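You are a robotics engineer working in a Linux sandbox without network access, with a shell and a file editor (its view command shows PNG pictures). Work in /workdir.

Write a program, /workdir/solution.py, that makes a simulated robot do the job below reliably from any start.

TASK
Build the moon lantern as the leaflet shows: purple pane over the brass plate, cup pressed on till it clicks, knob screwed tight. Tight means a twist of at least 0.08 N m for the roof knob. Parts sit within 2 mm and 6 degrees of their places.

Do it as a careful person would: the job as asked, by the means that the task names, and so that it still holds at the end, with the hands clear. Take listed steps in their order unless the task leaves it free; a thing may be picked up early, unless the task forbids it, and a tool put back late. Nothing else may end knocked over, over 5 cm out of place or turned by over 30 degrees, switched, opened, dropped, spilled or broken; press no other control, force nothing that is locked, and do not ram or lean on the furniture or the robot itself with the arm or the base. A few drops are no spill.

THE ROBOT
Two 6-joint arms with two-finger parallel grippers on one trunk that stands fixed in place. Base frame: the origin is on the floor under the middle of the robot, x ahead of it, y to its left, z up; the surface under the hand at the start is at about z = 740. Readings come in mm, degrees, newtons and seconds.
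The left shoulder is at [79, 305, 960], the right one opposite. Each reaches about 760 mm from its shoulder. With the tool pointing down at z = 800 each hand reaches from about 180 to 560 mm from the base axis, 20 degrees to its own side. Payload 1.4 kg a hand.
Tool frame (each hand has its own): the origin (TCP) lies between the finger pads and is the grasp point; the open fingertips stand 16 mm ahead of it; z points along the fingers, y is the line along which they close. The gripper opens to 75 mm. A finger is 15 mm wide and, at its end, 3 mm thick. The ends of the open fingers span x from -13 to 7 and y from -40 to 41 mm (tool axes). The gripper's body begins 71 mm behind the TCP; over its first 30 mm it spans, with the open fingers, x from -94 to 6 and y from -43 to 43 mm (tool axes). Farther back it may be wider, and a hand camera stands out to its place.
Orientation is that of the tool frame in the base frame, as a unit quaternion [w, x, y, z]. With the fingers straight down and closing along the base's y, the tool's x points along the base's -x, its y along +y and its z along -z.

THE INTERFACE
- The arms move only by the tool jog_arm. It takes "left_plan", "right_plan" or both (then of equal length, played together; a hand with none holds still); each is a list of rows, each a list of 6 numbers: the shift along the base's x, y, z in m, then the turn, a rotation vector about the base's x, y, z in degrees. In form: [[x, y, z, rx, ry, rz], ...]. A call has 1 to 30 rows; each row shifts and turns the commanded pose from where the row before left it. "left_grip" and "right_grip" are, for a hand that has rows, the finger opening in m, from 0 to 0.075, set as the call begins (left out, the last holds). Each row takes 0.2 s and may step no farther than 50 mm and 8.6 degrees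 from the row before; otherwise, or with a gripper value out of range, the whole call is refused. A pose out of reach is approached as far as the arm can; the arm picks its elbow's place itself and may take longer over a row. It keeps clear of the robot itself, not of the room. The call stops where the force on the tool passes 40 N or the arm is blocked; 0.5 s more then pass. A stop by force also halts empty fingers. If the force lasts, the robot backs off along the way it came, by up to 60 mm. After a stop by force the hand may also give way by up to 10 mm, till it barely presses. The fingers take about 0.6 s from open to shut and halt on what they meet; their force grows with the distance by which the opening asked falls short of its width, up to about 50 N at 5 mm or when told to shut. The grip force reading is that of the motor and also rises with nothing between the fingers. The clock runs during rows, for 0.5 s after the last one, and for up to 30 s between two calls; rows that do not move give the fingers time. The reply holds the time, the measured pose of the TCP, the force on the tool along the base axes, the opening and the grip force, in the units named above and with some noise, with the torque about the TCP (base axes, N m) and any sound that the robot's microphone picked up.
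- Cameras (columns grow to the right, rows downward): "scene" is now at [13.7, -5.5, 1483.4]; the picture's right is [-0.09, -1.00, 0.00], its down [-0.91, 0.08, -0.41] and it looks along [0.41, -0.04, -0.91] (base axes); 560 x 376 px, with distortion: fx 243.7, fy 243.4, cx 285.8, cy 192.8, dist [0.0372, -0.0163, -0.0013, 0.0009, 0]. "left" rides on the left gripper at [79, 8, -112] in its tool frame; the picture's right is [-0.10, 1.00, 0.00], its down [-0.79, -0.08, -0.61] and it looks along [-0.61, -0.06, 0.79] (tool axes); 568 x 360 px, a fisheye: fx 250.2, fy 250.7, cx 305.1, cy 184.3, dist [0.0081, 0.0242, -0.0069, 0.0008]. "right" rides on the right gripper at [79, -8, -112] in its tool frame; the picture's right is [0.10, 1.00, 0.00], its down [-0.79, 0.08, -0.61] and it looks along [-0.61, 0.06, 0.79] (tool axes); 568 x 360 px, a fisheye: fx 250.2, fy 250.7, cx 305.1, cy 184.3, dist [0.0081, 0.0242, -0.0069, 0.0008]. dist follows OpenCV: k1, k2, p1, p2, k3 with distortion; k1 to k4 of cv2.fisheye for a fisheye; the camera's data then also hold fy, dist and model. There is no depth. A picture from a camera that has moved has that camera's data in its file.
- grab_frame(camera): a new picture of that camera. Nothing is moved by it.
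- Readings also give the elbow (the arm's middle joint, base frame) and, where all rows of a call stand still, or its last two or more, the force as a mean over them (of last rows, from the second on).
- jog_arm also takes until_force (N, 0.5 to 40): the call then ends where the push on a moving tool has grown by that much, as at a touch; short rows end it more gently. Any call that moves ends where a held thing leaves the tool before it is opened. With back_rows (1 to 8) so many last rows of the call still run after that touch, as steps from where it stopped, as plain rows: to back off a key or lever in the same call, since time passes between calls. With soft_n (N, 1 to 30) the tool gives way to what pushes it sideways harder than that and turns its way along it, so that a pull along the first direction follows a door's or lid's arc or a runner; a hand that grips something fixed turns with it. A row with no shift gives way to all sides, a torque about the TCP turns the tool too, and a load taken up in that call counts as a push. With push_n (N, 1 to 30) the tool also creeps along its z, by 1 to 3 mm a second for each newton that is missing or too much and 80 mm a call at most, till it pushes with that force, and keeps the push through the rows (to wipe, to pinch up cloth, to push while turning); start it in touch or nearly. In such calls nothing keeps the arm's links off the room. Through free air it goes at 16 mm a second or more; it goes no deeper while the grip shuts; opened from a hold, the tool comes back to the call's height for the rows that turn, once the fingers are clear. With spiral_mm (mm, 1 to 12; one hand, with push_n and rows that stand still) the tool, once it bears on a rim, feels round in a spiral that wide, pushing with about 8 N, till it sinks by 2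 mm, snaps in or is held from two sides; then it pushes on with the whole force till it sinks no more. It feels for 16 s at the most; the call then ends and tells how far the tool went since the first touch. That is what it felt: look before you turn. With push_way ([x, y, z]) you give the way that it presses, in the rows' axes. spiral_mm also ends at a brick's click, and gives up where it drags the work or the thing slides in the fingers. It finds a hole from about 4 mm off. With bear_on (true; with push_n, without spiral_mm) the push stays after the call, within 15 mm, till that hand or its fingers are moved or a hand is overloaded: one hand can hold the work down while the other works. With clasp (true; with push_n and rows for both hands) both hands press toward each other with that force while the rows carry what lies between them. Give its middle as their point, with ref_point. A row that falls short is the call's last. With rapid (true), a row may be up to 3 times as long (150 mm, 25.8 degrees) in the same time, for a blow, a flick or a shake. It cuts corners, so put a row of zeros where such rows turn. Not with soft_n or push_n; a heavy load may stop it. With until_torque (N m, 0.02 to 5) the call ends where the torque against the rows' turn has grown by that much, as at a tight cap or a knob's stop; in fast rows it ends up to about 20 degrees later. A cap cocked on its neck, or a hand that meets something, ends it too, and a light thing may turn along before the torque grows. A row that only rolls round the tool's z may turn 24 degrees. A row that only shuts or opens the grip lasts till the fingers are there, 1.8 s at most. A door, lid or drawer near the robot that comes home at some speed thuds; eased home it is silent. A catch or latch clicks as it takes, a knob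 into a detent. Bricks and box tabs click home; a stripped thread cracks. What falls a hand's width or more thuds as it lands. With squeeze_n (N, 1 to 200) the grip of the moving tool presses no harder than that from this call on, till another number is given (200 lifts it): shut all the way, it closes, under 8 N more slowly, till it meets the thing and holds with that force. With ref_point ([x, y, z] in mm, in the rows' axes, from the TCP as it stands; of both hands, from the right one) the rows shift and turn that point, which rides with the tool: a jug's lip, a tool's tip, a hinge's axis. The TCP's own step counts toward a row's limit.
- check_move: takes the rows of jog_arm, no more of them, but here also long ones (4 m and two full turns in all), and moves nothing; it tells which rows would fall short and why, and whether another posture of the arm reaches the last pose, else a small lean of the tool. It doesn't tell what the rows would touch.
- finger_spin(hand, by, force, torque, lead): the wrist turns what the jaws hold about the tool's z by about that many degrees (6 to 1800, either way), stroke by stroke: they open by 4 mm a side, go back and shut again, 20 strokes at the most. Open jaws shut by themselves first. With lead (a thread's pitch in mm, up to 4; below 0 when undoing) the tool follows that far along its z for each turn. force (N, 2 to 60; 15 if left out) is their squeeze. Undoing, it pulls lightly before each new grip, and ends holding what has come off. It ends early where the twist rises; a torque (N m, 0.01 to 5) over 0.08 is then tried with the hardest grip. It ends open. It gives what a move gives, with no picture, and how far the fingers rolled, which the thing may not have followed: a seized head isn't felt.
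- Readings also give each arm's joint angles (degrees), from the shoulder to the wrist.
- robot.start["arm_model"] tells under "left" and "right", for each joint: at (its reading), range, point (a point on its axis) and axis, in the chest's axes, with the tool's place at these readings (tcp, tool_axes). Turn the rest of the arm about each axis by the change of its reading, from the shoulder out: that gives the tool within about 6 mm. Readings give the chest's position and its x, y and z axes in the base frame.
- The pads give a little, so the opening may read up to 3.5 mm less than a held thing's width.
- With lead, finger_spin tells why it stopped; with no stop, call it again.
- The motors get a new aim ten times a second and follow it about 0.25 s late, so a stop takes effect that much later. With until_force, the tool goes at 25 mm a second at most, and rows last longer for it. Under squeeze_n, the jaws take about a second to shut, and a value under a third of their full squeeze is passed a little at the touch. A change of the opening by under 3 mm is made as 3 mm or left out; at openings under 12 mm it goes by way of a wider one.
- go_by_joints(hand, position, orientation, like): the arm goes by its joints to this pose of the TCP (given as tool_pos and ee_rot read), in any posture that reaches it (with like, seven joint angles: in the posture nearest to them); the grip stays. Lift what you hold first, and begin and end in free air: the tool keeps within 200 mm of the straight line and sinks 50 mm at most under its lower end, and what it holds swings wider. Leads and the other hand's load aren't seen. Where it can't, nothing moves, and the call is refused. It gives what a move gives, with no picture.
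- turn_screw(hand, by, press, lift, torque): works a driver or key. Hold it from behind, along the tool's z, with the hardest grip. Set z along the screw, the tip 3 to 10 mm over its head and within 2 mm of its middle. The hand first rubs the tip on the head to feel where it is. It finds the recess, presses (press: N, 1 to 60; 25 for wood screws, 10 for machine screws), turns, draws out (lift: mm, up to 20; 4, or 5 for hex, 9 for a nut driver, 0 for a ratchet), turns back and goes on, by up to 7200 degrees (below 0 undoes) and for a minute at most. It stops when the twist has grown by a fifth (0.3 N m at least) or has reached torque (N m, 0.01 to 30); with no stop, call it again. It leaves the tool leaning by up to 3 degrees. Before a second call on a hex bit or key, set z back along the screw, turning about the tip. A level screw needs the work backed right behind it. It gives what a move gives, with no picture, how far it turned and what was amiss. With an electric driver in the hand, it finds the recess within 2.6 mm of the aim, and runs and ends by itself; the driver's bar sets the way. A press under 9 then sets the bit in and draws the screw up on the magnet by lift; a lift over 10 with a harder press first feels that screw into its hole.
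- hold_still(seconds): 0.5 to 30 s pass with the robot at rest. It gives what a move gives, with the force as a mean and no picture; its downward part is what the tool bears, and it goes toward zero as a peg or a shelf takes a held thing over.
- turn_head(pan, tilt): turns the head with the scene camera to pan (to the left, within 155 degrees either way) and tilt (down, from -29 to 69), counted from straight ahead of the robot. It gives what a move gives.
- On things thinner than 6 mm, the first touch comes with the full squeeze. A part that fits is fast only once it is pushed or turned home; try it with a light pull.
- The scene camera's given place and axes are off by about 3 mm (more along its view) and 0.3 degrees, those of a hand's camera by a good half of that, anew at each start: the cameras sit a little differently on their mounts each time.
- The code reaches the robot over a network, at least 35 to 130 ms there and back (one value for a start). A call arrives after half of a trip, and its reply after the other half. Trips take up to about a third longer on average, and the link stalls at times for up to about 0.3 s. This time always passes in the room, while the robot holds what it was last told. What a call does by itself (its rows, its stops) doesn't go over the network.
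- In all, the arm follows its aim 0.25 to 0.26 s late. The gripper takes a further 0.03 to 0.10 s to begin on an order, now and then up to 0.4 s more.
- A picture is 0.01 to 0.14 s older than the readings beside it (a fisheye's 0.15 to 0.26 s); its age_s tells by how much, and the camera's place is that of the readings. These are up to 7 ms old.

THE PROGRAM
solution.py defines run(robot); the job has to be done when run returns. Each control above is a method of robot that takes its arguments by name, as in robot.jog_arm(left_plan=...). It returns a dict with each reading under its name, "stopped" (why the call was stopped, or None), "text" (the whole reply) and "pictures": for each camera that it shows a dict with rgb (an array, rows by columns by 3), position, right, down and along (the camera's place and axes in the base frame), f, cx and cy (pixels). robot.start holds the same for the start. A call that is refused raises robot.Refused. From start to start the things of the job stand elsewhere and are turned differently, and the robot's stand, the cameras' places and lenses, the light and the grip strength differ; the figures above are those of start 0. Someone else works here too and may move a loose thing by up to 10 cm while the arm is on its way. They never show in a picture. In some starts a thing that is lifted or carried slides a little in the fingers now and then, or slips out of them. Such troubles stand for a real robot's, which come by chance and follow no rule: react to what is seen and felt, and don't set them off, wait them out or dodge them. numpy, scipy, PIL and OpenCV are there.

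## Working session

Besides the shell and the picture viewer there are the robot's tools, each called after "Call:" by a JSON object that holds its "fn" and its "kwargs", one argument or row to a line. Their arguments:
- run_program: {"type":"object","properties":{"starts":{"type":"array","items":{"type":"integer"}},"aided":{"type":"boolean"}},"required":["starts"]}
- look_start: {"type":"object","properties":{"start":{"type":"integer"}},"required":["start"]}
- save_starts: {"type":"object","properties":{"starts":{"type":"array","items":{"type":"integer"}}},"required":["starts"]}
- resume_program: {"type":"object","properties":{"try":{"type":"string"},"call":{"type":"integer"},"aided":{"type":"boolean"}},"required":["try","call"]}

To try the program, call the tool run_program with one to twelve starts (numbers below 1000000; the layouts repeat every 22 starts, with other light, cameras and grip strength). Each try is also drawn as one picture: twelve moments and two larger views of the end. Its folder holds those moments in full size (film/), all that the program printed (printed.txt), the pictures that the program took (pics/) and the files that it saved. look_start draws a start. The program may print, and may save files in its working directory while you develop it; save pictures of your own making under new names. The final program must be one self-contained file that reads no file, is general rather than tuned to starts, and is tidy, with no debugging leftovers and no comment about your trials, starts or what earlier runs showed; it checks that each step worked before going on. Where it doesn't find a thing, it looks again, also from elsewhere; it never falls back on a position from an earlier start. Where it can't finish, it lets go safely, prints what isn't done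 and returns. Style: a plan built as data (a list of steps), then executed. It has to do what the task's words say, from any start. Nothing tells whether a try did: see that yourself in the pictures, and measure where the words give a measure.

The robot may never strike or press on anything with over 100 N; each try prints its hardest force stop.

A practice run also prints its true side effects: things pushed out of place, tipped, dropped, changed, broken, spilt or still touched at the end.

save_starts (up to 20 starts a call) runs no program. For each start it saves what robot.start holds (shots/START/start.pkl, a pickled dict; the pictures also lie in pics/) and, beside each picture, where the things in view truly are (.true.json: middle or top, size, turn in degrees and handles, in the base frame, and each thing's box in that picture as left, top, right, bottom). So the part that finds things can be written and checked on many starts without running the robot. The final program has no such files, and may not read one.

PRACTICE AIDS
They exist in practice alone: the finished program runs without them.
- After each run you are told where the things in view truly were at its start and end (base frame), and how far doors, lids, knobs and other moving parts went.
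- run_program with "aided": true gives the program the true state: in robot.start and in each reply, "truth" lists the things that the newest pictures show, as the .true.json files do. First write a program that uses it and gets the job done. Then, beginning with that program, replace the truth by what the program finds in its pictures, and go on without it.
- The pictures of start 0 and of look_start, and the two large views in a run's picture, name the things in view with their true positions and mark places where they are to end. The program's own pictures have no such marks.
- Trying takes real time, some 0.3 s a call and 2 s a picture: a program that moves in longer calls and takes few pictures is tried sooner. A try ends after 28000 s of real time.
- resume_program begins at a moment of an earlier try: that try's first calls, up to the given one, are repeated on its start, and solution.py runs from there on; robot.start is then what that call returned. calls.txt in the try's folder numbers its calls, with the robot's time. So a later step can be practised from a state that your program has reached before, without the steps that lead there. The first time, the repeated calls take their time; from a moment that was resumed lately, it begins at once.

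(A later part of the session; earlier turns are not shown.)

```bash
cd /workdir && wc -l src/*.py && cat src/i_skills.py
```

```text
   207 src/a_geom.py
    78 src/b_kin.py
   171 src/c_parts.py
   159 src/d_picture.py
   472 src/e_belief.py
   111 src/f_arm.py
   385 src/g_plan.py
    84 src/h_eyes.py
   340 src/i_skills.py
   345 src/j_build.py
  2352 total


# ---------------------------------------------------------------- handling things

PARKED = {hand: shift(130, side * 560, 1000) @ turn(z=side * 70) @ turn(y=170) for hand, side in zip(HANDS, (1, -1))}
WAITING = {hand: shift(330, side * 380, 970) @ turn(z=side * 15) @ turn(y=175) for hand, side in zip(HANDS, (1, -1))}
SWAYS = np.radians([[a, b, c] for a in (-1.5, 0, 1.5) for b in (-2.5, -1.2, 0, 1.2, 2.5) for c in (-2, -1, 0, 1, 2)])
HOVER = 5.0
# Where to aim in turn when a part does not go in: along the camera's view, where it errs most, and across it.
PROBES = np.array([(0, 0), (0, 0), (1.5, 0), (-1.5, 0), (0, 1.2), (0, -1.2), (3, 0), (-3, 0),
                   (1.5, 1.2), (-1.5, -1.2), (-1.5, 1.2), (1.5, -1.2), (4.5, 0), (-4.5, 0)])


class Hands:
    """Moves, picks and puts, with a look before and after each."""

    def __init__(self, robot):
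        self.robot, self.arms = robot, {hand: Arm(robot, hand) for hand in HANDS}
        self.belief = Belief(self.arms)
        self.eyes = Eyes(robot, self.belief)
        self.taken_from, self.askew, self.suspect = {}, set(), None
        for arm in self.arms.values():
            arm.belief = self.belief

    def held(self, hand):
        return next((self.belief.root(name) for name, holder in self.belief.holder.items() if holder == hand), None)

    def posture(self, hand, tool):
        posture, room = self.belief.solve(hand, tool)
        if room < 0:
            raise Trouble(f"the {hand} hand cannot reach {tool[:3, 3].round()}")
        return posture

    def parked(self, hand):
        return norm((self.belief.tool(hand) - (WAITING if self.held(hand) else PARKED)[hand])[:3, 3]) < 60

    def park(self, hand):
        """An empty hand waits beside the table, a loaded one over it."""
        if not self.parked(hand):
            self.travel(hand, (WAITING if self.held(hand) else PARKED)[hand], alone=False)

    def travel(self, hand, tool, grip=None, alone=True, want=22.0):
        """Goes round whatever is in the way, after the other arm has made room."""
        belief, name = self.belief, self.held(hand)
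        if alone:
            self.park(HANDS[hand == "left"])
        load = apply(inv(belief.tool(hand)) @ belief.pose(name), skin_of(belief, name)) if name else None
        room = Room(belief, hand, max(self.arms[hand].width, grip or 0), load, belief.family(name) if name else ())
        way, miss = room.path(belief.posture(hand), self.posture(hand, tool), want)
        note("travel", hand, tool[:3, 3].round(), len(way), round(miss, 1))  #D
        if miss > want / 2:
            raise Trouble(f"the {hand} hand has no free way to {tool[:3, 3].round()}")
        self.arms[hand].follow(way, pace=0.7 if name else 0.9, grip=grip)
        if name:
            self.carried(name)

    def carried(self, name):
        """A thing may slide in the fingers on its way, or out of them."""
        if not self.holds(name, self.belief.holder[name]):
            raise Trouble(f"the {name} has slipped out")
        self.belief.loosen(name, spread(0.15, 0, 0.15, 0.05, 0.3, 0.05))

    def line(self, hand, tool, step=35.0):
        """Postures along the straight way to a tool pose."""
        now = self.belief.tool(hand)
        way, turning = tool[:3, 3] - now[:3, 3], rotvec(tool[:3, :3] @ now[:3, :3].T)
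        shares = np.linspace(0, 1, 2 + int(np.hypot(norm(way), 120 * norm(turning)) / step))[1:]
        return [self.posture(hand, pose(rot(k * turning) @ now[:3, :3], now[:3, 3] + k * way)) for k in shares]

    def glide(self, hand, tool, pace=0.25, free=True):
        self.arms[hand].follow(self.line(hand, tool), free, pace=pace)

    def come_in(self, hand, goal, point, way, run=14.0):
        """Comes to a posture along a way, after a run-up that lets every joint arrive sliding, from a known side."""
        arm = self.arms[hand]
        tool, outward = self.belief.links(hand, goal)[2], unit((point - arm.chain.origin) * [1, 1, 0])
        turns = SWAYS @ np.array([outward, np.cross(UP, outward), UP])
        steps = np.linalg.solve(arm.chain.jacobian(goal), np.c_[run * way + np.cross(turns, tool[:3, 3] - point), turns].T).T
        strokes = np.where([0, 1, 0, 0, 0, 0], steps, np.abs(steps)) / STROKE
        step = steps[(strokes.clip(-1, 1).sum(1) - 8 * norm(turns, axis=1) - 3 * np.abs(steps).max(1)).argmax()]
        arm.follow([goal - step * min(1, 0.12 / np.abs(step).max()), goal], pace=0.14)

    def look(self, hand, *names):
        """A close look. The named things have to be where they are thought to be."""
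        sight = self.eyes.look(hand, 420)
        for name in names:
            if (sight.agreement(name) or 1) < SEEN:
                self.suspect = self.belief.root(name)
                raise Trouble(f"the {name} is not where it was")

    def reach(self, name, hand, grasp):
        """Brings the open fingers round a thing."""
        belief, grip = self.belief, GRIPS[kind(name)]

        def at(back):
            return belief.pose(name) @ grasp @ shift(z=-back)

        def off(back):
            return (inv(at(back)) @ belief.tool(hand))[:3, 3]

        back = backing(skin_of(belief, name), grasp)
        self.travel(hand, at(back + STAND_OFF), grip=grip.width + 2 * grip.gap)
        self.look(hand, name)
        note("pick", name, off(back + STAND_OFF))  #D
        if norm(off(back)[:2]) > 4:
            self.glide(hand, at(back - 4))
            self.look(hand, name)
        self.glide(hand, at(12))
        self.look(hand, name)
        for _ in range(4):
            self.come_in(hand, self.posture(hand, at(0)), at(0)[:3, 3], at(0)[:3, 2], 12)
            note("  at", off(0))  #D
            if norm(off(0)) < 2.2:
                break
        self.look(hand, name)

    def holds(self, name, hand):
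        """Whether the fingers stand as far apart as the thing is wide."""
        return -3 < self.arms[hand].width + 1 - GRIPS[kind(name)].width < (11 if name == "knob" else 3)

    def close_on(self, name, hand):
        self.arms[hand].grip(0, squeeze_n=200)
        note("  width", self.arms[hand].width)  #D
        if not self.holds(name, hand):
            raise Trouble(f"the fingers missed the {name}")

    def open_from(self, name, hand):
        arm = self.arms[hand]
        arm.press(0, self.belief.tool(hand)[:3, 3], 2)
        arm.grip(max(arm.width + 1, GRIPS[kind(name)].width) + 12)

    def draw_back(self, name, hand):
        tool = self.belief.tool(hand)
        self.glide(hand, tool @ shift(z=-backing(skin_of(self.belief, name), inv(self.belief.pose(name)) @ tool)))

    def pick(self, name, hand, grasp):
        belief = self.belief
        if name in belief.holder:
            return
        self.reach(name, hand, grasp)
        self.close_on(name, hand)
        self.taken_from[name] = (belief.parent[name], belief.seat[name][0]) if name in belief.parent else belief.pose(name)
        belief.take(name, hand, grasp)
        self.glide(hand, shift(z=GRIPS[kind(name)].lift) @ belief.tool(hand))
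        self.carried(name)
        self.look(hand, name)

    def slide(self, rack, place):
        """Draws a rack over the table by a part that stands in it."""
        belief = self.belief
        _, hand, grasp, name = best_handle(belief, rack, place)
        if not hand:
            raise Trouble(f"the {rack} cannot be moved")
        self.reach(name, hand, grasp)
        self.close_on(name, hand)
        before = inv(belief.tool(hand)) @ belief.pose(rack)
        self.arms[hand].drag(self.line(hand, shift(z=-2) @ place @ inv(before), 8))
        self.open_from(name, hand)
        after = belief.tool(hand) @ before @ belief.seat[name][0]
        belief.put(rack, shift(*after[:2, 3], TABLE) @ turn(z=yaw_of(after)) @ shift(z=belief.seat[name][0][2, 3])
                   @ inv(belief.seat[name][0]), spread(4, 4, 0, 0, 0, 3))
        self.look(hand)
        self.draw_back(name, hand)
        self.look(hand, rack)
        note("  slid", untwist(inv(place) @ belief.pose(rack)) * [1, 1, 1, 57, 57, 57])  #D

    def tool_for(self, name, place):
        """The tool pose that brings a held thing into a place."""
        return place @ inv(self.belief.pose(name)) @ self.belief.tool(self.belief.holder[name])

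    def crossing(self, hand, place, fit, mouth):
        """How far off the tips of a held thing would meet the mouth's level if only the shoulder moved; their heights."""
        points, axes, _ = self.belief.links(hand, self.belief.posture(hand))
        way = np.cross(axes[1], mouth[:3, 3] - points[1]) @ mouth[:3, :3]
        tips = apply(inv(mouth) @ place, fit.tips)
        return (tips - tips[:, 2:] * way / way[2])[:, :2] - fit.targets, tips[:, 2]

    def poised(self, hand, fit, mouth):
        """The pose just over a mouth from which the shoulder alone brings each tip into its place."""
        place = mouth @ turn(y=fit.tilt)
        place = shift(z=HOVER - self.crossing(hand, place, fit, mouth)[1].min()) @ place
        off = self.crossing(hand, place, fit, mouth)[0]
        if fit.tilt:
            place = mouth @ turn(z=-np.degrees(np.diff(off[:, 1])[0] / np.diff(fit.targets[:, 0])[0])) @ inv(mouth) @ place
        return mouth @ shift(*-self.crossing(hand, place, fit, mouth)[0].mean(0)) @ inv(mouth) @ place

    def line_up(self, name, parent, fit, mouth, tries=12):
        """Brings a held thing over the mouth of its place, again and again until it is seen to be true to it."""
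        belief, hand = self.belief, self.belief.holder[name]

        def true(attempt):
            off, heights = self.crossing(hand, belief.pose(name), fit, mouth())
            note("    line", off, heights)  #D
            return norm(off / fit.within, axis=1).max() < 1 + attempt / tries and heights.min() > 0.5

        for attempt in range(tries):
            place = self.poised(hand, fit, mouth())
            self.come_in(hand, self.posture(hand, self.tool_for(name, place)), mouth()[:3, 3], -UP)
            if true(attempt) or attempt == 0:
                self.look(hand, belief.root(parent))
                if true(attempt):
                    return

    def dip(self, name, fit, mouth):
        """Lowers a lined-up thing, tip after tip. Tells whether all went in."""
        belief, hand = self.belief, self.belief.holder[name]
        arm, reach = self.arms[hand], norm((mouth[:3, 3] - self.arms[hand].chain.origin)[:2])
        for tip in ([np.min, np.max] if fit.tilt else [np.max]):
            heights = [tip(self.crossing(hand, belief.pose(name), fit, mouth)[1])]
            while heights[-1] > -3:
                if len(heights) > 5 or len(heights) > 2 and heights[-2] - heights[-1] < 0.5:
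                    return False
                arm.sink((max(heights[-1], 0) + 3) / reach)
                heights.append(tip(self.crossing(hand, belief.pose(name), fit, mouth)[1]))
                note("     dip", *self.crossing(hand, belief.pose(name), fit, mouth))  #D
        return True

    def push_home(self, name, fit, place):
        """Takes a thing that has entered its place all the way down. Tells whether it got there."""
        belief, hand = self.belief, self.belief.holder[name]
        arm = self.arms[hand]

        def height():
            return (inv(place) @ belief.pose(name))[2, 3]

        for level in np.linspace(fit.entry - 12, 3, 3) if fit.entry > 20 else ():
            self.glide(hand, self.tool_for(name, shift(z=level) @ place), free=False, pace=0.15)
            note("   down", untwist(inv(place) @ belief.pose(name)) * [1, 1, 1, 57, 57, 57], truths(arm.reply, place))  #D
        for force in fit.forces:
            clicked = "snap" in arm.press(force, place[:3, 3])["text"]
            note("   press", force, untwist(inv(place) @ belief.pose(name)) * [1, 1, 1, 57, 57, 57], truths(arm.reply, place))  #D
            if clicked or name != "cup" and height() < 0.7:
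                return True
        return name != "cup" and height() < min(0.45 * fit.entry, 8)

    def jolted(self, name, parent):
        """After a touch the arm, the held thing and the work may all have given way a little."""
        self.belief.arm_touched(self.belief.holder[name])
        self.belief.loosen(name, spread(0.1, 0, 0.1, 0.05, 0.15, 0.05))
        self.belief.loosen(self.belief.root(parent), spread(0.8, 0.8, 0, 0, 0, 0.5))

    def insert(self, name, parent, offset):
        """Carries a held thing to its place in another one and sets it in."""
        belief, hand = self.belief, self.belief.holder[name]
        arm, aside = self.arms[hand], np.zeros(2)

        def place():
            return belief.pose(parent) @ offset

        def mouth():
            return place() @ shift(*aside, fit.entry + fit.tips[0, 2])

        def hover():
            return self.tool_for(name, shift(z=14) @ self.poised(hand, fit, mouth()))

        fit = FITS[kind(name, parent)].towards(apply(inv(place()), arm.chain.origin))
        self.travel(hand, hover())
        self.look(hand, name, belief.root(parent))
        view = unit((belief.tool(hand)[:3, 0] @ place()[:3, :3])[:2])
        for along, across in PROBES:
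            aside = fit.within * (along * view + across * view[::-1] * [-1, 1])
            self.line_up(name, parent, fit, mouth)
            if self.dip(name, fit, mouth()) and self.push_home(name, fit, place()):
                self.let_go(name, parent, offset)
                note("   after", truths(arm.reply, place()))  #D
                return
            note("   BLOCKED", along, across, truths(arm.reply, place(), 25))  #D
            self.glide(hand, hover(), free=False)
            self.jolted(name, parent)
        raise Trouble(f"the {name} does not go in")

    def put_down(self, name, place):
        """Carries a held thing to a place on the table."""
        belief, hand = self.belief, self.belief.holder[name]
        arm, middle = self.arms[hand], apply(place, shape_of(name).middle)

        def height():
            return apply(belief.pose(name), SKINS[name])[:, 2].min() - TABLE

        self.travel(hand, self.tool_for(name, shift(z=18) @ place))
        self.look(hand, name)
        self.come_in(hand, self.posture(hand, self.tool_for(name, shift(z=4) @ place)), middle, -UP)
        for _ in range(4):
            before = height()
            arm.sink((max(before, 0) + 3) / norm((middle - arm.chain.origin)[:2]))
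            note("   sink", before, height())  #D
            if height() < 2.5 and before - height() < 1:
                break
        middle_now = apply(belief.pose(name), shape_of(name).middle)
        self.let_go(name, offset=shift(*(middle_now - middle)[:2]) @ place)

    def let_go(self, name, parent=None, offset=None):
        belief, hand = self.belief, self.belief.holder[name]
        self.open_from(name, hand)
        if parent:
            belief.join(name, parent, offset, PLAY[kind(name, parent)])
            belief.loosen(belief.root(name), spread(1.5, 1.5, 0, 0, 0, 1))
        else:
            belief.set_down(name, offset)
        self.draw_back(name, hand)
        self.confirm(name, hand)
        error = untwist(inv(belief.pose(parent) @ offset) @ belief.pose(name)) if parent else np.zeros(6)
        note("   error", error * [1, 1, 1, 57, 57, 57])  #D
        if norm(error[:3]) > 3 or np.degrees(norm(error[3:])) > 6:
            self.askew.add(name)
            raise Trouble(f"the {name} sits askew")
        self.askew.discard(name)

    def views_of(self, name, count):
        """Names one hand after another, each brought to where it has a new close view of a thing."""
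        for hand, tool in islice(viewpoints(self.belief, self.belief.middle(name), self.belief.family(name)), count):
            self.travel(hand, tool)
            yield hand

    def confirm(self, name, hand):
        """Looks whether a thing has stayed where it was let go, if need be from elsewhere too."""
        misses = 0
        for camera in chain([hand], self.views_of(name, 2)):
            agreement = self.eyes.look(camera, 420, doubted=[name] * (name in self.belief.parent)).agreement(name)
            note("   confirm", name, agreement)  #D
            if (agreement or 0) > SEEN:
                return
            misses += agreement is not None
        if misses > 1:
            self.belief.forget(name)
            raise Trouble(f"the {name} has not stayed in its place")

    def stroke(self, name, hand, arc, **options):
        """Takes a new grip on the knob and turns it through a run of grasps. Tells how far the lantern turned along."""
        belief, arm = self.belief, self.arms[hand]
        yaw = yaw_of(belief.pose("roof"))
        self.close_on(name, hand)
        with suppress(Trouble):
            arm.follow(belief.solve(hand, shift(z=-1) @ arc[1:])[0], False, **options)
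        reply = arm.reply  #D
        self.open_from(name, hand)
        belief.loosen("base", spread(1.5, 1.5, 0, 0, 0, 8))
        self.look(hand, name)
        note("  stroke", len(arc), reply[hand + "_ft_torque"][2], wrap(yaw - yaw_of(belief.pose("roof"))), (reply["stopped"] or "-")[:4], (inv(belief.pose("roof")) @ belief.pose(name))[2, 3] - CHIMNEY, truths(reply, belief.pose(name), 20))  #D
        return wrap(yaw - yaw_of(belief.pose("roof")))
```

```bash
cd /workdir && cat src/j_build.py
```

```text
# ---------------------------------------------------------------- the job

HEAD_VIEWS = ((0, 62), (25, 52), (-25, 52))
FIRST_VIEWS = [(hand, tool) for hand, side in zip(HANDS, (1, -1))
               for tool in (WAITING[hand], shift(360, side * 110, 960) @ turn(z=-side * 25) @ turn(y=168))]
SEARCH_POINTS = np.array([[x, y, TABLE + 70] for x in (290, 520) for y in (0, 220, -220, 440, -440)])
ANYWHERE = np.ones(GRID[0].shape, bool)


def around(point, radius):
    return np.hypot(GRID[0] - point[0], GRID[1] - point[1]) < radius


class Builder(Hands):
    """The steps of the job. Each one can be begun again after a trouble."""

    def __init__(self, robot):
        super().__init__(robot)
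        self.homes, self.turned = {}, 0.0
        self.surveyed, self.chosen_site, self.chosen_seat, self.resisted = False, None, None, False

    # ---- what has been achieved

    def has_survey(self, _):
        return self.surveyed

    def knows(self, name):
        return name in self.belief.local

    def is_seated(self, name):
        return self.knows(name) and self.belief.parent.get(name) == SEATS[name][0] and name not in self.askew

    def has_posts(self, count):
        return sum(map(self.is_seated, POSTS)) >= count

    def is_sited(self, name):
        return self.has_posts(1) or (self.chosen_site is not None and self.knows(name) and name not in self.belief.holder
                                     and norm((self.belief.pose(name) - self.chosen_site)[:2, 3]) < 30)

    def is_tight(self, name):
        return self.resisted and self.is_seated(name)

    def is_clear(self, _):
        return not self.belief.holder and all(map(self.parked, HANDS))

    # ---- finding

    def outlooks(self, points):
        """Names one camera after another, each brought to where it has a new view of the table."""
        for hand in HANDS:
            self.park(hand)
        for pan, tilt in HEAD_VIEWS:
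            self.robot.turn_head(pan=pan, tilt=tilt)
            yield "scene"
        for point in points:
            for hand, tool in islice(viewpoints(self.belief, point, self.belief.holder), 1):
                self.travel(hand, tool, want=40)
                yield hand

    def locate(self, name):
        """Finds a thing anew, wherever it is on the table."""
        last = [self.belief.middle(name) + 70 * UP] if name in self.belief.local else []
        for camera in self.outlooks([*last, *SEARCH_POINTS]):
            if self.eyes.discover(self.eyes.look(camera, skip=self.belief.family(name)), name, ANYWHERE):
                note("LOCATED", name, camera, self.belief.middle(name))  #D
                return
        raise Trouble(f"the {name} is nowhere to be seen")

    def inspect(self, name):
        """Finds from close by how a thing lies."""
        belief = self.belief
        for hand in self.views_of(name, 3):
            if self.eyes.discover(self.eyes.look(hand, 420, belief.family(name)), name, around(belief.middle(name), 60)):
                note("inspected", name, belief.pose(name)[:3, 2], [t for t in truths(self.arms[hand].reply, belief.pose(name), 30).split()])  #D
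                return
        raise Trouble(f"the {name} is not where it was")

    def survey(self, _):
        """Finds all things from the head, and then learns the arms' errors from how the hands' cameras see them."""
        belief, eyes = self.belief, self.eyes

        def discover_all(sight):
            for name in RESTS:
                if name not in belief.local:
                    eyes.discover(sight, name, ANYWHERE)

        for camera in self.outlooks([]):
            sight = eyes.look(camera)
            if eyes.table is None:
                eyes.map_table(sight)
            discover_all(sight)
            if all(name in belief.local for name in RESTS):
                break
        for hand, tool in FIRST_VIEWS:
            self.travel(hand, tool, want=40)
            discover_all(eyes.look(hand))
        self.surveyed = True

    # ---- making things reachable

    def relay(self, name, site, keep_out, beat=np.inf):
        """Puts a loose part down where it is easier to take to the lantern, unless that costs more than beat."""
        belief = self.belief
        places, crowding = resting_places(belief, name, self.eyes.table, keep_out)
        home = [seat_costs(belief, name, hand, places_of(name, site)).min(0) for hand in HANDS]
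        transfer = best_transfer(belief, name, places, onward_costs(belief, name, places, crowding, home))
        note("RELAY", name, transfer.cost, transfer.hand, transfer.hand and places[transfer.goal][:3, 3], "beat", beat)  #D
        if transfer.cost + 1 >= beat:
            return False
        self.pick(name, transfer.hand, transfer.grasp)
        self.put_down(name, places[transfer.goal])
        return True

    def clear(self, name, place, site):
        """Sets aside the loose parts that are in the way of a thing's new place, or of the lantern that will stand there."""
        belief, body = self.belief, (place, LANTERN if name == "base" else shape_of(name))
        for other in SEATS:
            if other in RESTS and other not in belief.parent:
                gap = least_under(distance_map([body]), belief.pose(other)[None], other)[0]
                shut_in = gap < 90 and name == "base" and other != "candle" and min(
                    pick_costs(belief, other, hand, skip=belief.family(name), extra=[body]).min() for hand in HANDS) > LOOSE
                if gap < 15 or shut_in:
                    if other == "knob":
                        self.inspect(other)
                    if not self.relay(other, site, [body, (site, LANTERN)]) and gap < 8:
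                        raise Trouble(f"the {other} cannot be set aside")

    def nudge(self, name):
        """Slides a rack a little, if that brings a thing within reach."""
        belief = self.belief
        racks = [belief.parent[name]] if name in belief.parent else [rack for rack in FIXTURES if belief.children(rack)]
        options = [(*best_nudge(belief, name, rack, self.homes.get(rack, belief.pose(rack)), self.eyes.table), rack) for rack in racks]
        for place, gain, rack in sorted(options, key=lambda option: -option[1])[:1]:
            note("NUDGE", rack, gain, untwist(inv(belief.pose(rack)) @ place) * [1, 1, 1, 57, 57, 57])  #D
            if gain > 1:
                self.clear(rack, place, belief.pose("base"))
                self.homes.setdefault(rack, belief.pose(rack))
                self.slide(rack, place)
                return True
        return False

    def site(self, name):
        """Carries the base, by its cup, to where both arms can work on it."""
        belief = self.belief
        sites, costs = lantern_sites(belief, self.eyes.table, [part for part in SEATS if not self.is_seated(part)])
        k = costs.argmin()
        note("SITE", costs[0], costs[k], sites[k][:3, 3], yaw_of(sites[k]))  #D
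        self.clear(name, sites[k], sites[k])
        if k:
            near = np.flatnonzero((norm(sites[:, :2, 3] - sites[k][:2, 3], axis=1) < 1) & (costs < costs[k] + 1))
            transfer = best_transfer(belief, name, sites[near], costs[near])
            if not transfer.hand:
                raise Trouble("the base cannot be carried")
            self.pick(name, transfer.hand, transfer.grasp)
            self.put_down(name, sites[near[transfer.goal]])
        self.chosen_site = sites[k]

    def put_back(self, name):
        """Frees a hand: a loose part is put on free table, any other where it was taken from."""
        if name not in RESTS:
            self.insert(name, *self.taken_from[name])
        elif name == "base" or not self.relay(name, self.belief.pose("base"), [(self.belief.pose("base"), LANTERN)]):
            self.put_down(name, self.taken_from[name])

    # ---- building

    def seats_for(self, name):
        """A part's free places. A post is given the socket that leaves good ones for the others."""
        belief, offsets = self.belief, SEATS[name][1]
        if name in belief.holder:
            return self.chosen_seat[None]
        if name not in POSTS:
            return offsets[free_seats(belief, name)]
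        posts = [name] + [post for post in POSTS if post != name and belief.parent.get(post) == "post rack"]
        return offsets[linear_sum_assignment(fitting_costs(belief, posts, belief.pose("base")[None])[:, 0])[1][:1]]

    def fetch(self, name):
        """Chooses one of a part's places and takes the part up in a grasp that suits it."""
        belief = self.belief
        for _ in range(5):
            if name == "knob" and name not in belief.parent:
                self.inspect(name)
            offsets, base = self.seats_for(name), belief.pose("base")
            transfer = best_transfer(belief, name, belief.pose(SEATS[name][0]) @ offsets)
            note("PLAN", name, transfer.cost, transfer.hand, transfer.hand and 180 - tilt_of(transfer.grasp))  #D
            if name in belief.holder and not transfer.hand:
                self.put_back(name)
                continue
            if belief.parent.get(name) in FIXTURES:
                mates = belief.children(belief.parent[name])
                dear = transfer.cost > 10 or building_costs(belief, mates, base[None])[0] > 9 + 1.5 * len(mates)
                if dear and self.nudge(name):
                    continue
            elif name in RESTS and transfer.cost > LOOSE:
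                if self.relay(name, base, [(base, LANTERN)], transfer.cost) or not transfer.hand and self.nudge(name):
                    continue
            if transfer.hand:
                self.chosen_seat = offsets[transfer.goal]
                return self.pick(name, transfer.hand, transfer.grasp)
            break
        raise Trouble(f"the {name} is out of reach")

    def mount(self, name):
        if not self.knows(name):
            raise Trouble(f"the {name} is lost")
        self.fetch(name)
        self.insert(name, SEATS[name][0], self.chosen_seat)

    def raise_post(self, _):
        """Of the posts that are left, sets the one whose socket the others would hem in most."""
        belief, sockets = self.belief, places_of(POSTS[0], self.belief.pose("base"))

        def urgency(post):
            if not self.knows(post) or belief.parent.get(post) != "post rack":
                return np.inf
            goals = belief.pose("base") @ self.seats_for(post)
            others = [(socket, SHAPES["post"]) for socket in sockets if norm(socket - goals[0]) > 10]
            return min(best_transfer(belief, post, goals, extra=others).cost, 100) - min(best_transfer(belief, post, goals).cost, 50)

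        self.mount(max((post for post in POSTS if not self.is_seated(post)), key=urgency))

    def tighten(self, name):
        """Turns the knob down in long strokes, then in short ones until the whole lantern turns along or the fingers slip.

        Either takes several times the twist that is asked for."""
        belief = self.belief
        cost, hand, arc, _ = best_arc(belief, shift(*belief.pose(name)[:3, 3]))
        if not hand:
            raise Trouble("the knob is out of reach")
        note("ARC", cost, hand, len(arc))  #D
        self.reach(name, hand, inv(belief.pose(name)) @ shift(*belief.pose(name)[:3, 3]) @ arc[0])
        at, followed, left = 0, 0.0, 360 * THREAD / PITCH - self.turned
        while followed < 6 and left > -240:
            count = int(np.clip(left / 10, 3, len(arc) - 1))
            first = min(at, len(arc) - 1 - count)
            tools = shift(*belief.pose(name)[:3, 3]) @ arc
            if first < at:
                self.arms[hand].follow(belief.solve(hand, tools[first:at][::-1])[0], pace=0.9)
            if norm((belief.tool(hand) - tools[first])[:3, 3]) > 3.5:
                self.come_in(hand, self.posture(hand, tools[first]), tools[first][:3, 3], -UP, 10)
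            options = {"pace": 0.6, "until_torque": 0.2} if count > 5 else {"pace": 0.2}
            along = self.stroke(name, hand, tools[first:first + count + 1], **options)
            at = int(norm((tools - belief.tool(hand))[:, :3, :3], axis=(1, 2)).argmin())
            self.turned += 10 * (at - first)
            left = 360 * THREAD / PITCH - self.turned
            followed += along * (left < 360 and along > 1.5)
            belief.join(name, "roof", shift(z=CHIMNEY + PITCH * max(left, 0) / 360), PLAY[name])
        note("TIGHT", followed, left)  #D
        self.resisted = True
        self.draw_back(name, hand)
        self.confirm(name, hand)

    def finish(self, _):
        for hand in HANDS:
            self.park(hand)

    # ---- after a trouble

    def back_off(self, hand):
        """Gets a hand clear of what it was working on, as far as it can go straight back."""
        arm, name, tool = self.arms[hand], self.held(hand), self.belief.tool(hand)
        if name and not self.holds(name, hand):
            self.belief.forget(name)
        if not self.held(hand) and arm.reply[hand + "_gripper_force"] > 3:
            arm.grip(min(arm.width + 16, 75))
        for share in (1, 0.6, 0.3) * (not self.parked(hand)):
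            with suppress(Trouble):
                return self.glide(hand, shift(z=25 * share) @ tool if self.held(hand) else tool @ shift(z=-45 * share), free=False)

    def recover(self):
        """Gets the hands clear, finds again whatever is not seen where it was, and puts down what may rest on the table."""
        belief = self.belief
        for hand in HANDS:
            self.back_off(hand)
        camera = next(self.outlooks([]))
        roots = [name for name in RESTS if name in belief.local and name not in ("leaflet", *belief.parent, *belief.holder)]
        for name in roots:
            belief.loosen(name, spread(2, 2, 0, 0, 0, 1))
        sight = self.eyes.look(camera)
        note("RECOVER", {n: round(float(sight.agreement(n) or -1), 2) for n in roots}, self.suspect)  #D
        for name in roots:
            if (sight.agreement(name) or name != self.suspect) < 0.55:
                self.locate(name)
        self.suspect = None
        for name in map(self.held, HANDS):
            if name in RESTS:
                self.put_back(name)

    def give_up(self):
        """Sets down what the hands hold and takes them away."""
        for hand in HANDS:
            with suppress(Trouble, self.robot.Refused):
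                self.back_off(hand)
                if self.held(hand):
                    self.put_back(self.held(hand))
            with suppress(Trouble, self.robot.Refused):
                self.park(hand)


Step = namedtuple("Step", "words action done subject")
PLAN = [
    Step("look over the table", Builder.survey, Builder.has_survey, None),
    *[Step(f"find the {name}", Builder.locate, Builder.knows, name) for name in RESTS if name != "leaflet"],
    Step("press the cup on", Builder.mount, Builder.is_seated, "cup"),
    Step("bring the base within reach", Builder.site, Builder.is_sited, "base"),
    Step("set the candle in", Builder.mount, Builder.is_seated, "candle"),
    *[Step(f"raise post {count} of 4", Builder.raise_post, Builder.has_posts, count) for count in (1, 2, 3, 4)],
    *[Step(f"slide the {name} pane in", Builder.mount, Builder.is_seated, name) for name in ("purple", "orange", "yellow", "teal")],
    *[Step(f"put the {name} on", Builder.mount, Builder.is_seated, name) for name in ("crown", "roof", "knob")],
    Step("screw the knob tight", Builder.tighten, Builder.is_tight, "knob"),
    Step("take the hands away", Builder.finish, Builder.is_clear, None),
]
ATTEMPTS = 9  # for each step, counting the recoveries


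def carry_out(builder, plan):
    """Always works on the first step that is not done. Gives the steps that are left when one will not succeed."""
    attempts, troubled = Counter(), False
    while True:
        undone = [step for step in plan if not step.done(builder, step.subject)]
        if not undone or attempts[undone[0]] == ATTEMPTS:
            return undone
        step = undone[0]
        attempts[step] += 1
        try:
            if troubled:
                builder.recover()
            else:
                step.action(builder, step.subject)
            troubled = False
            mark(step.words)  #D
        except (Trouble, builder.robot.Refused) as trouble:
            note("TROUBLE", trouble, truths(builder.arms["left"].reply, np.eye(4), 0))  #D
            print(f"Trying to {step.words}: {trouble}.")
            troubled = True


def run(robot):
    builder = Builder(robot)
    undone = carry_out(builder, PLAN)
    if undone:
        builder.give_up()
    print("Not done: " + "; ".join(step.words for step in undone) + "." if undone else "The lantern is built.")
```

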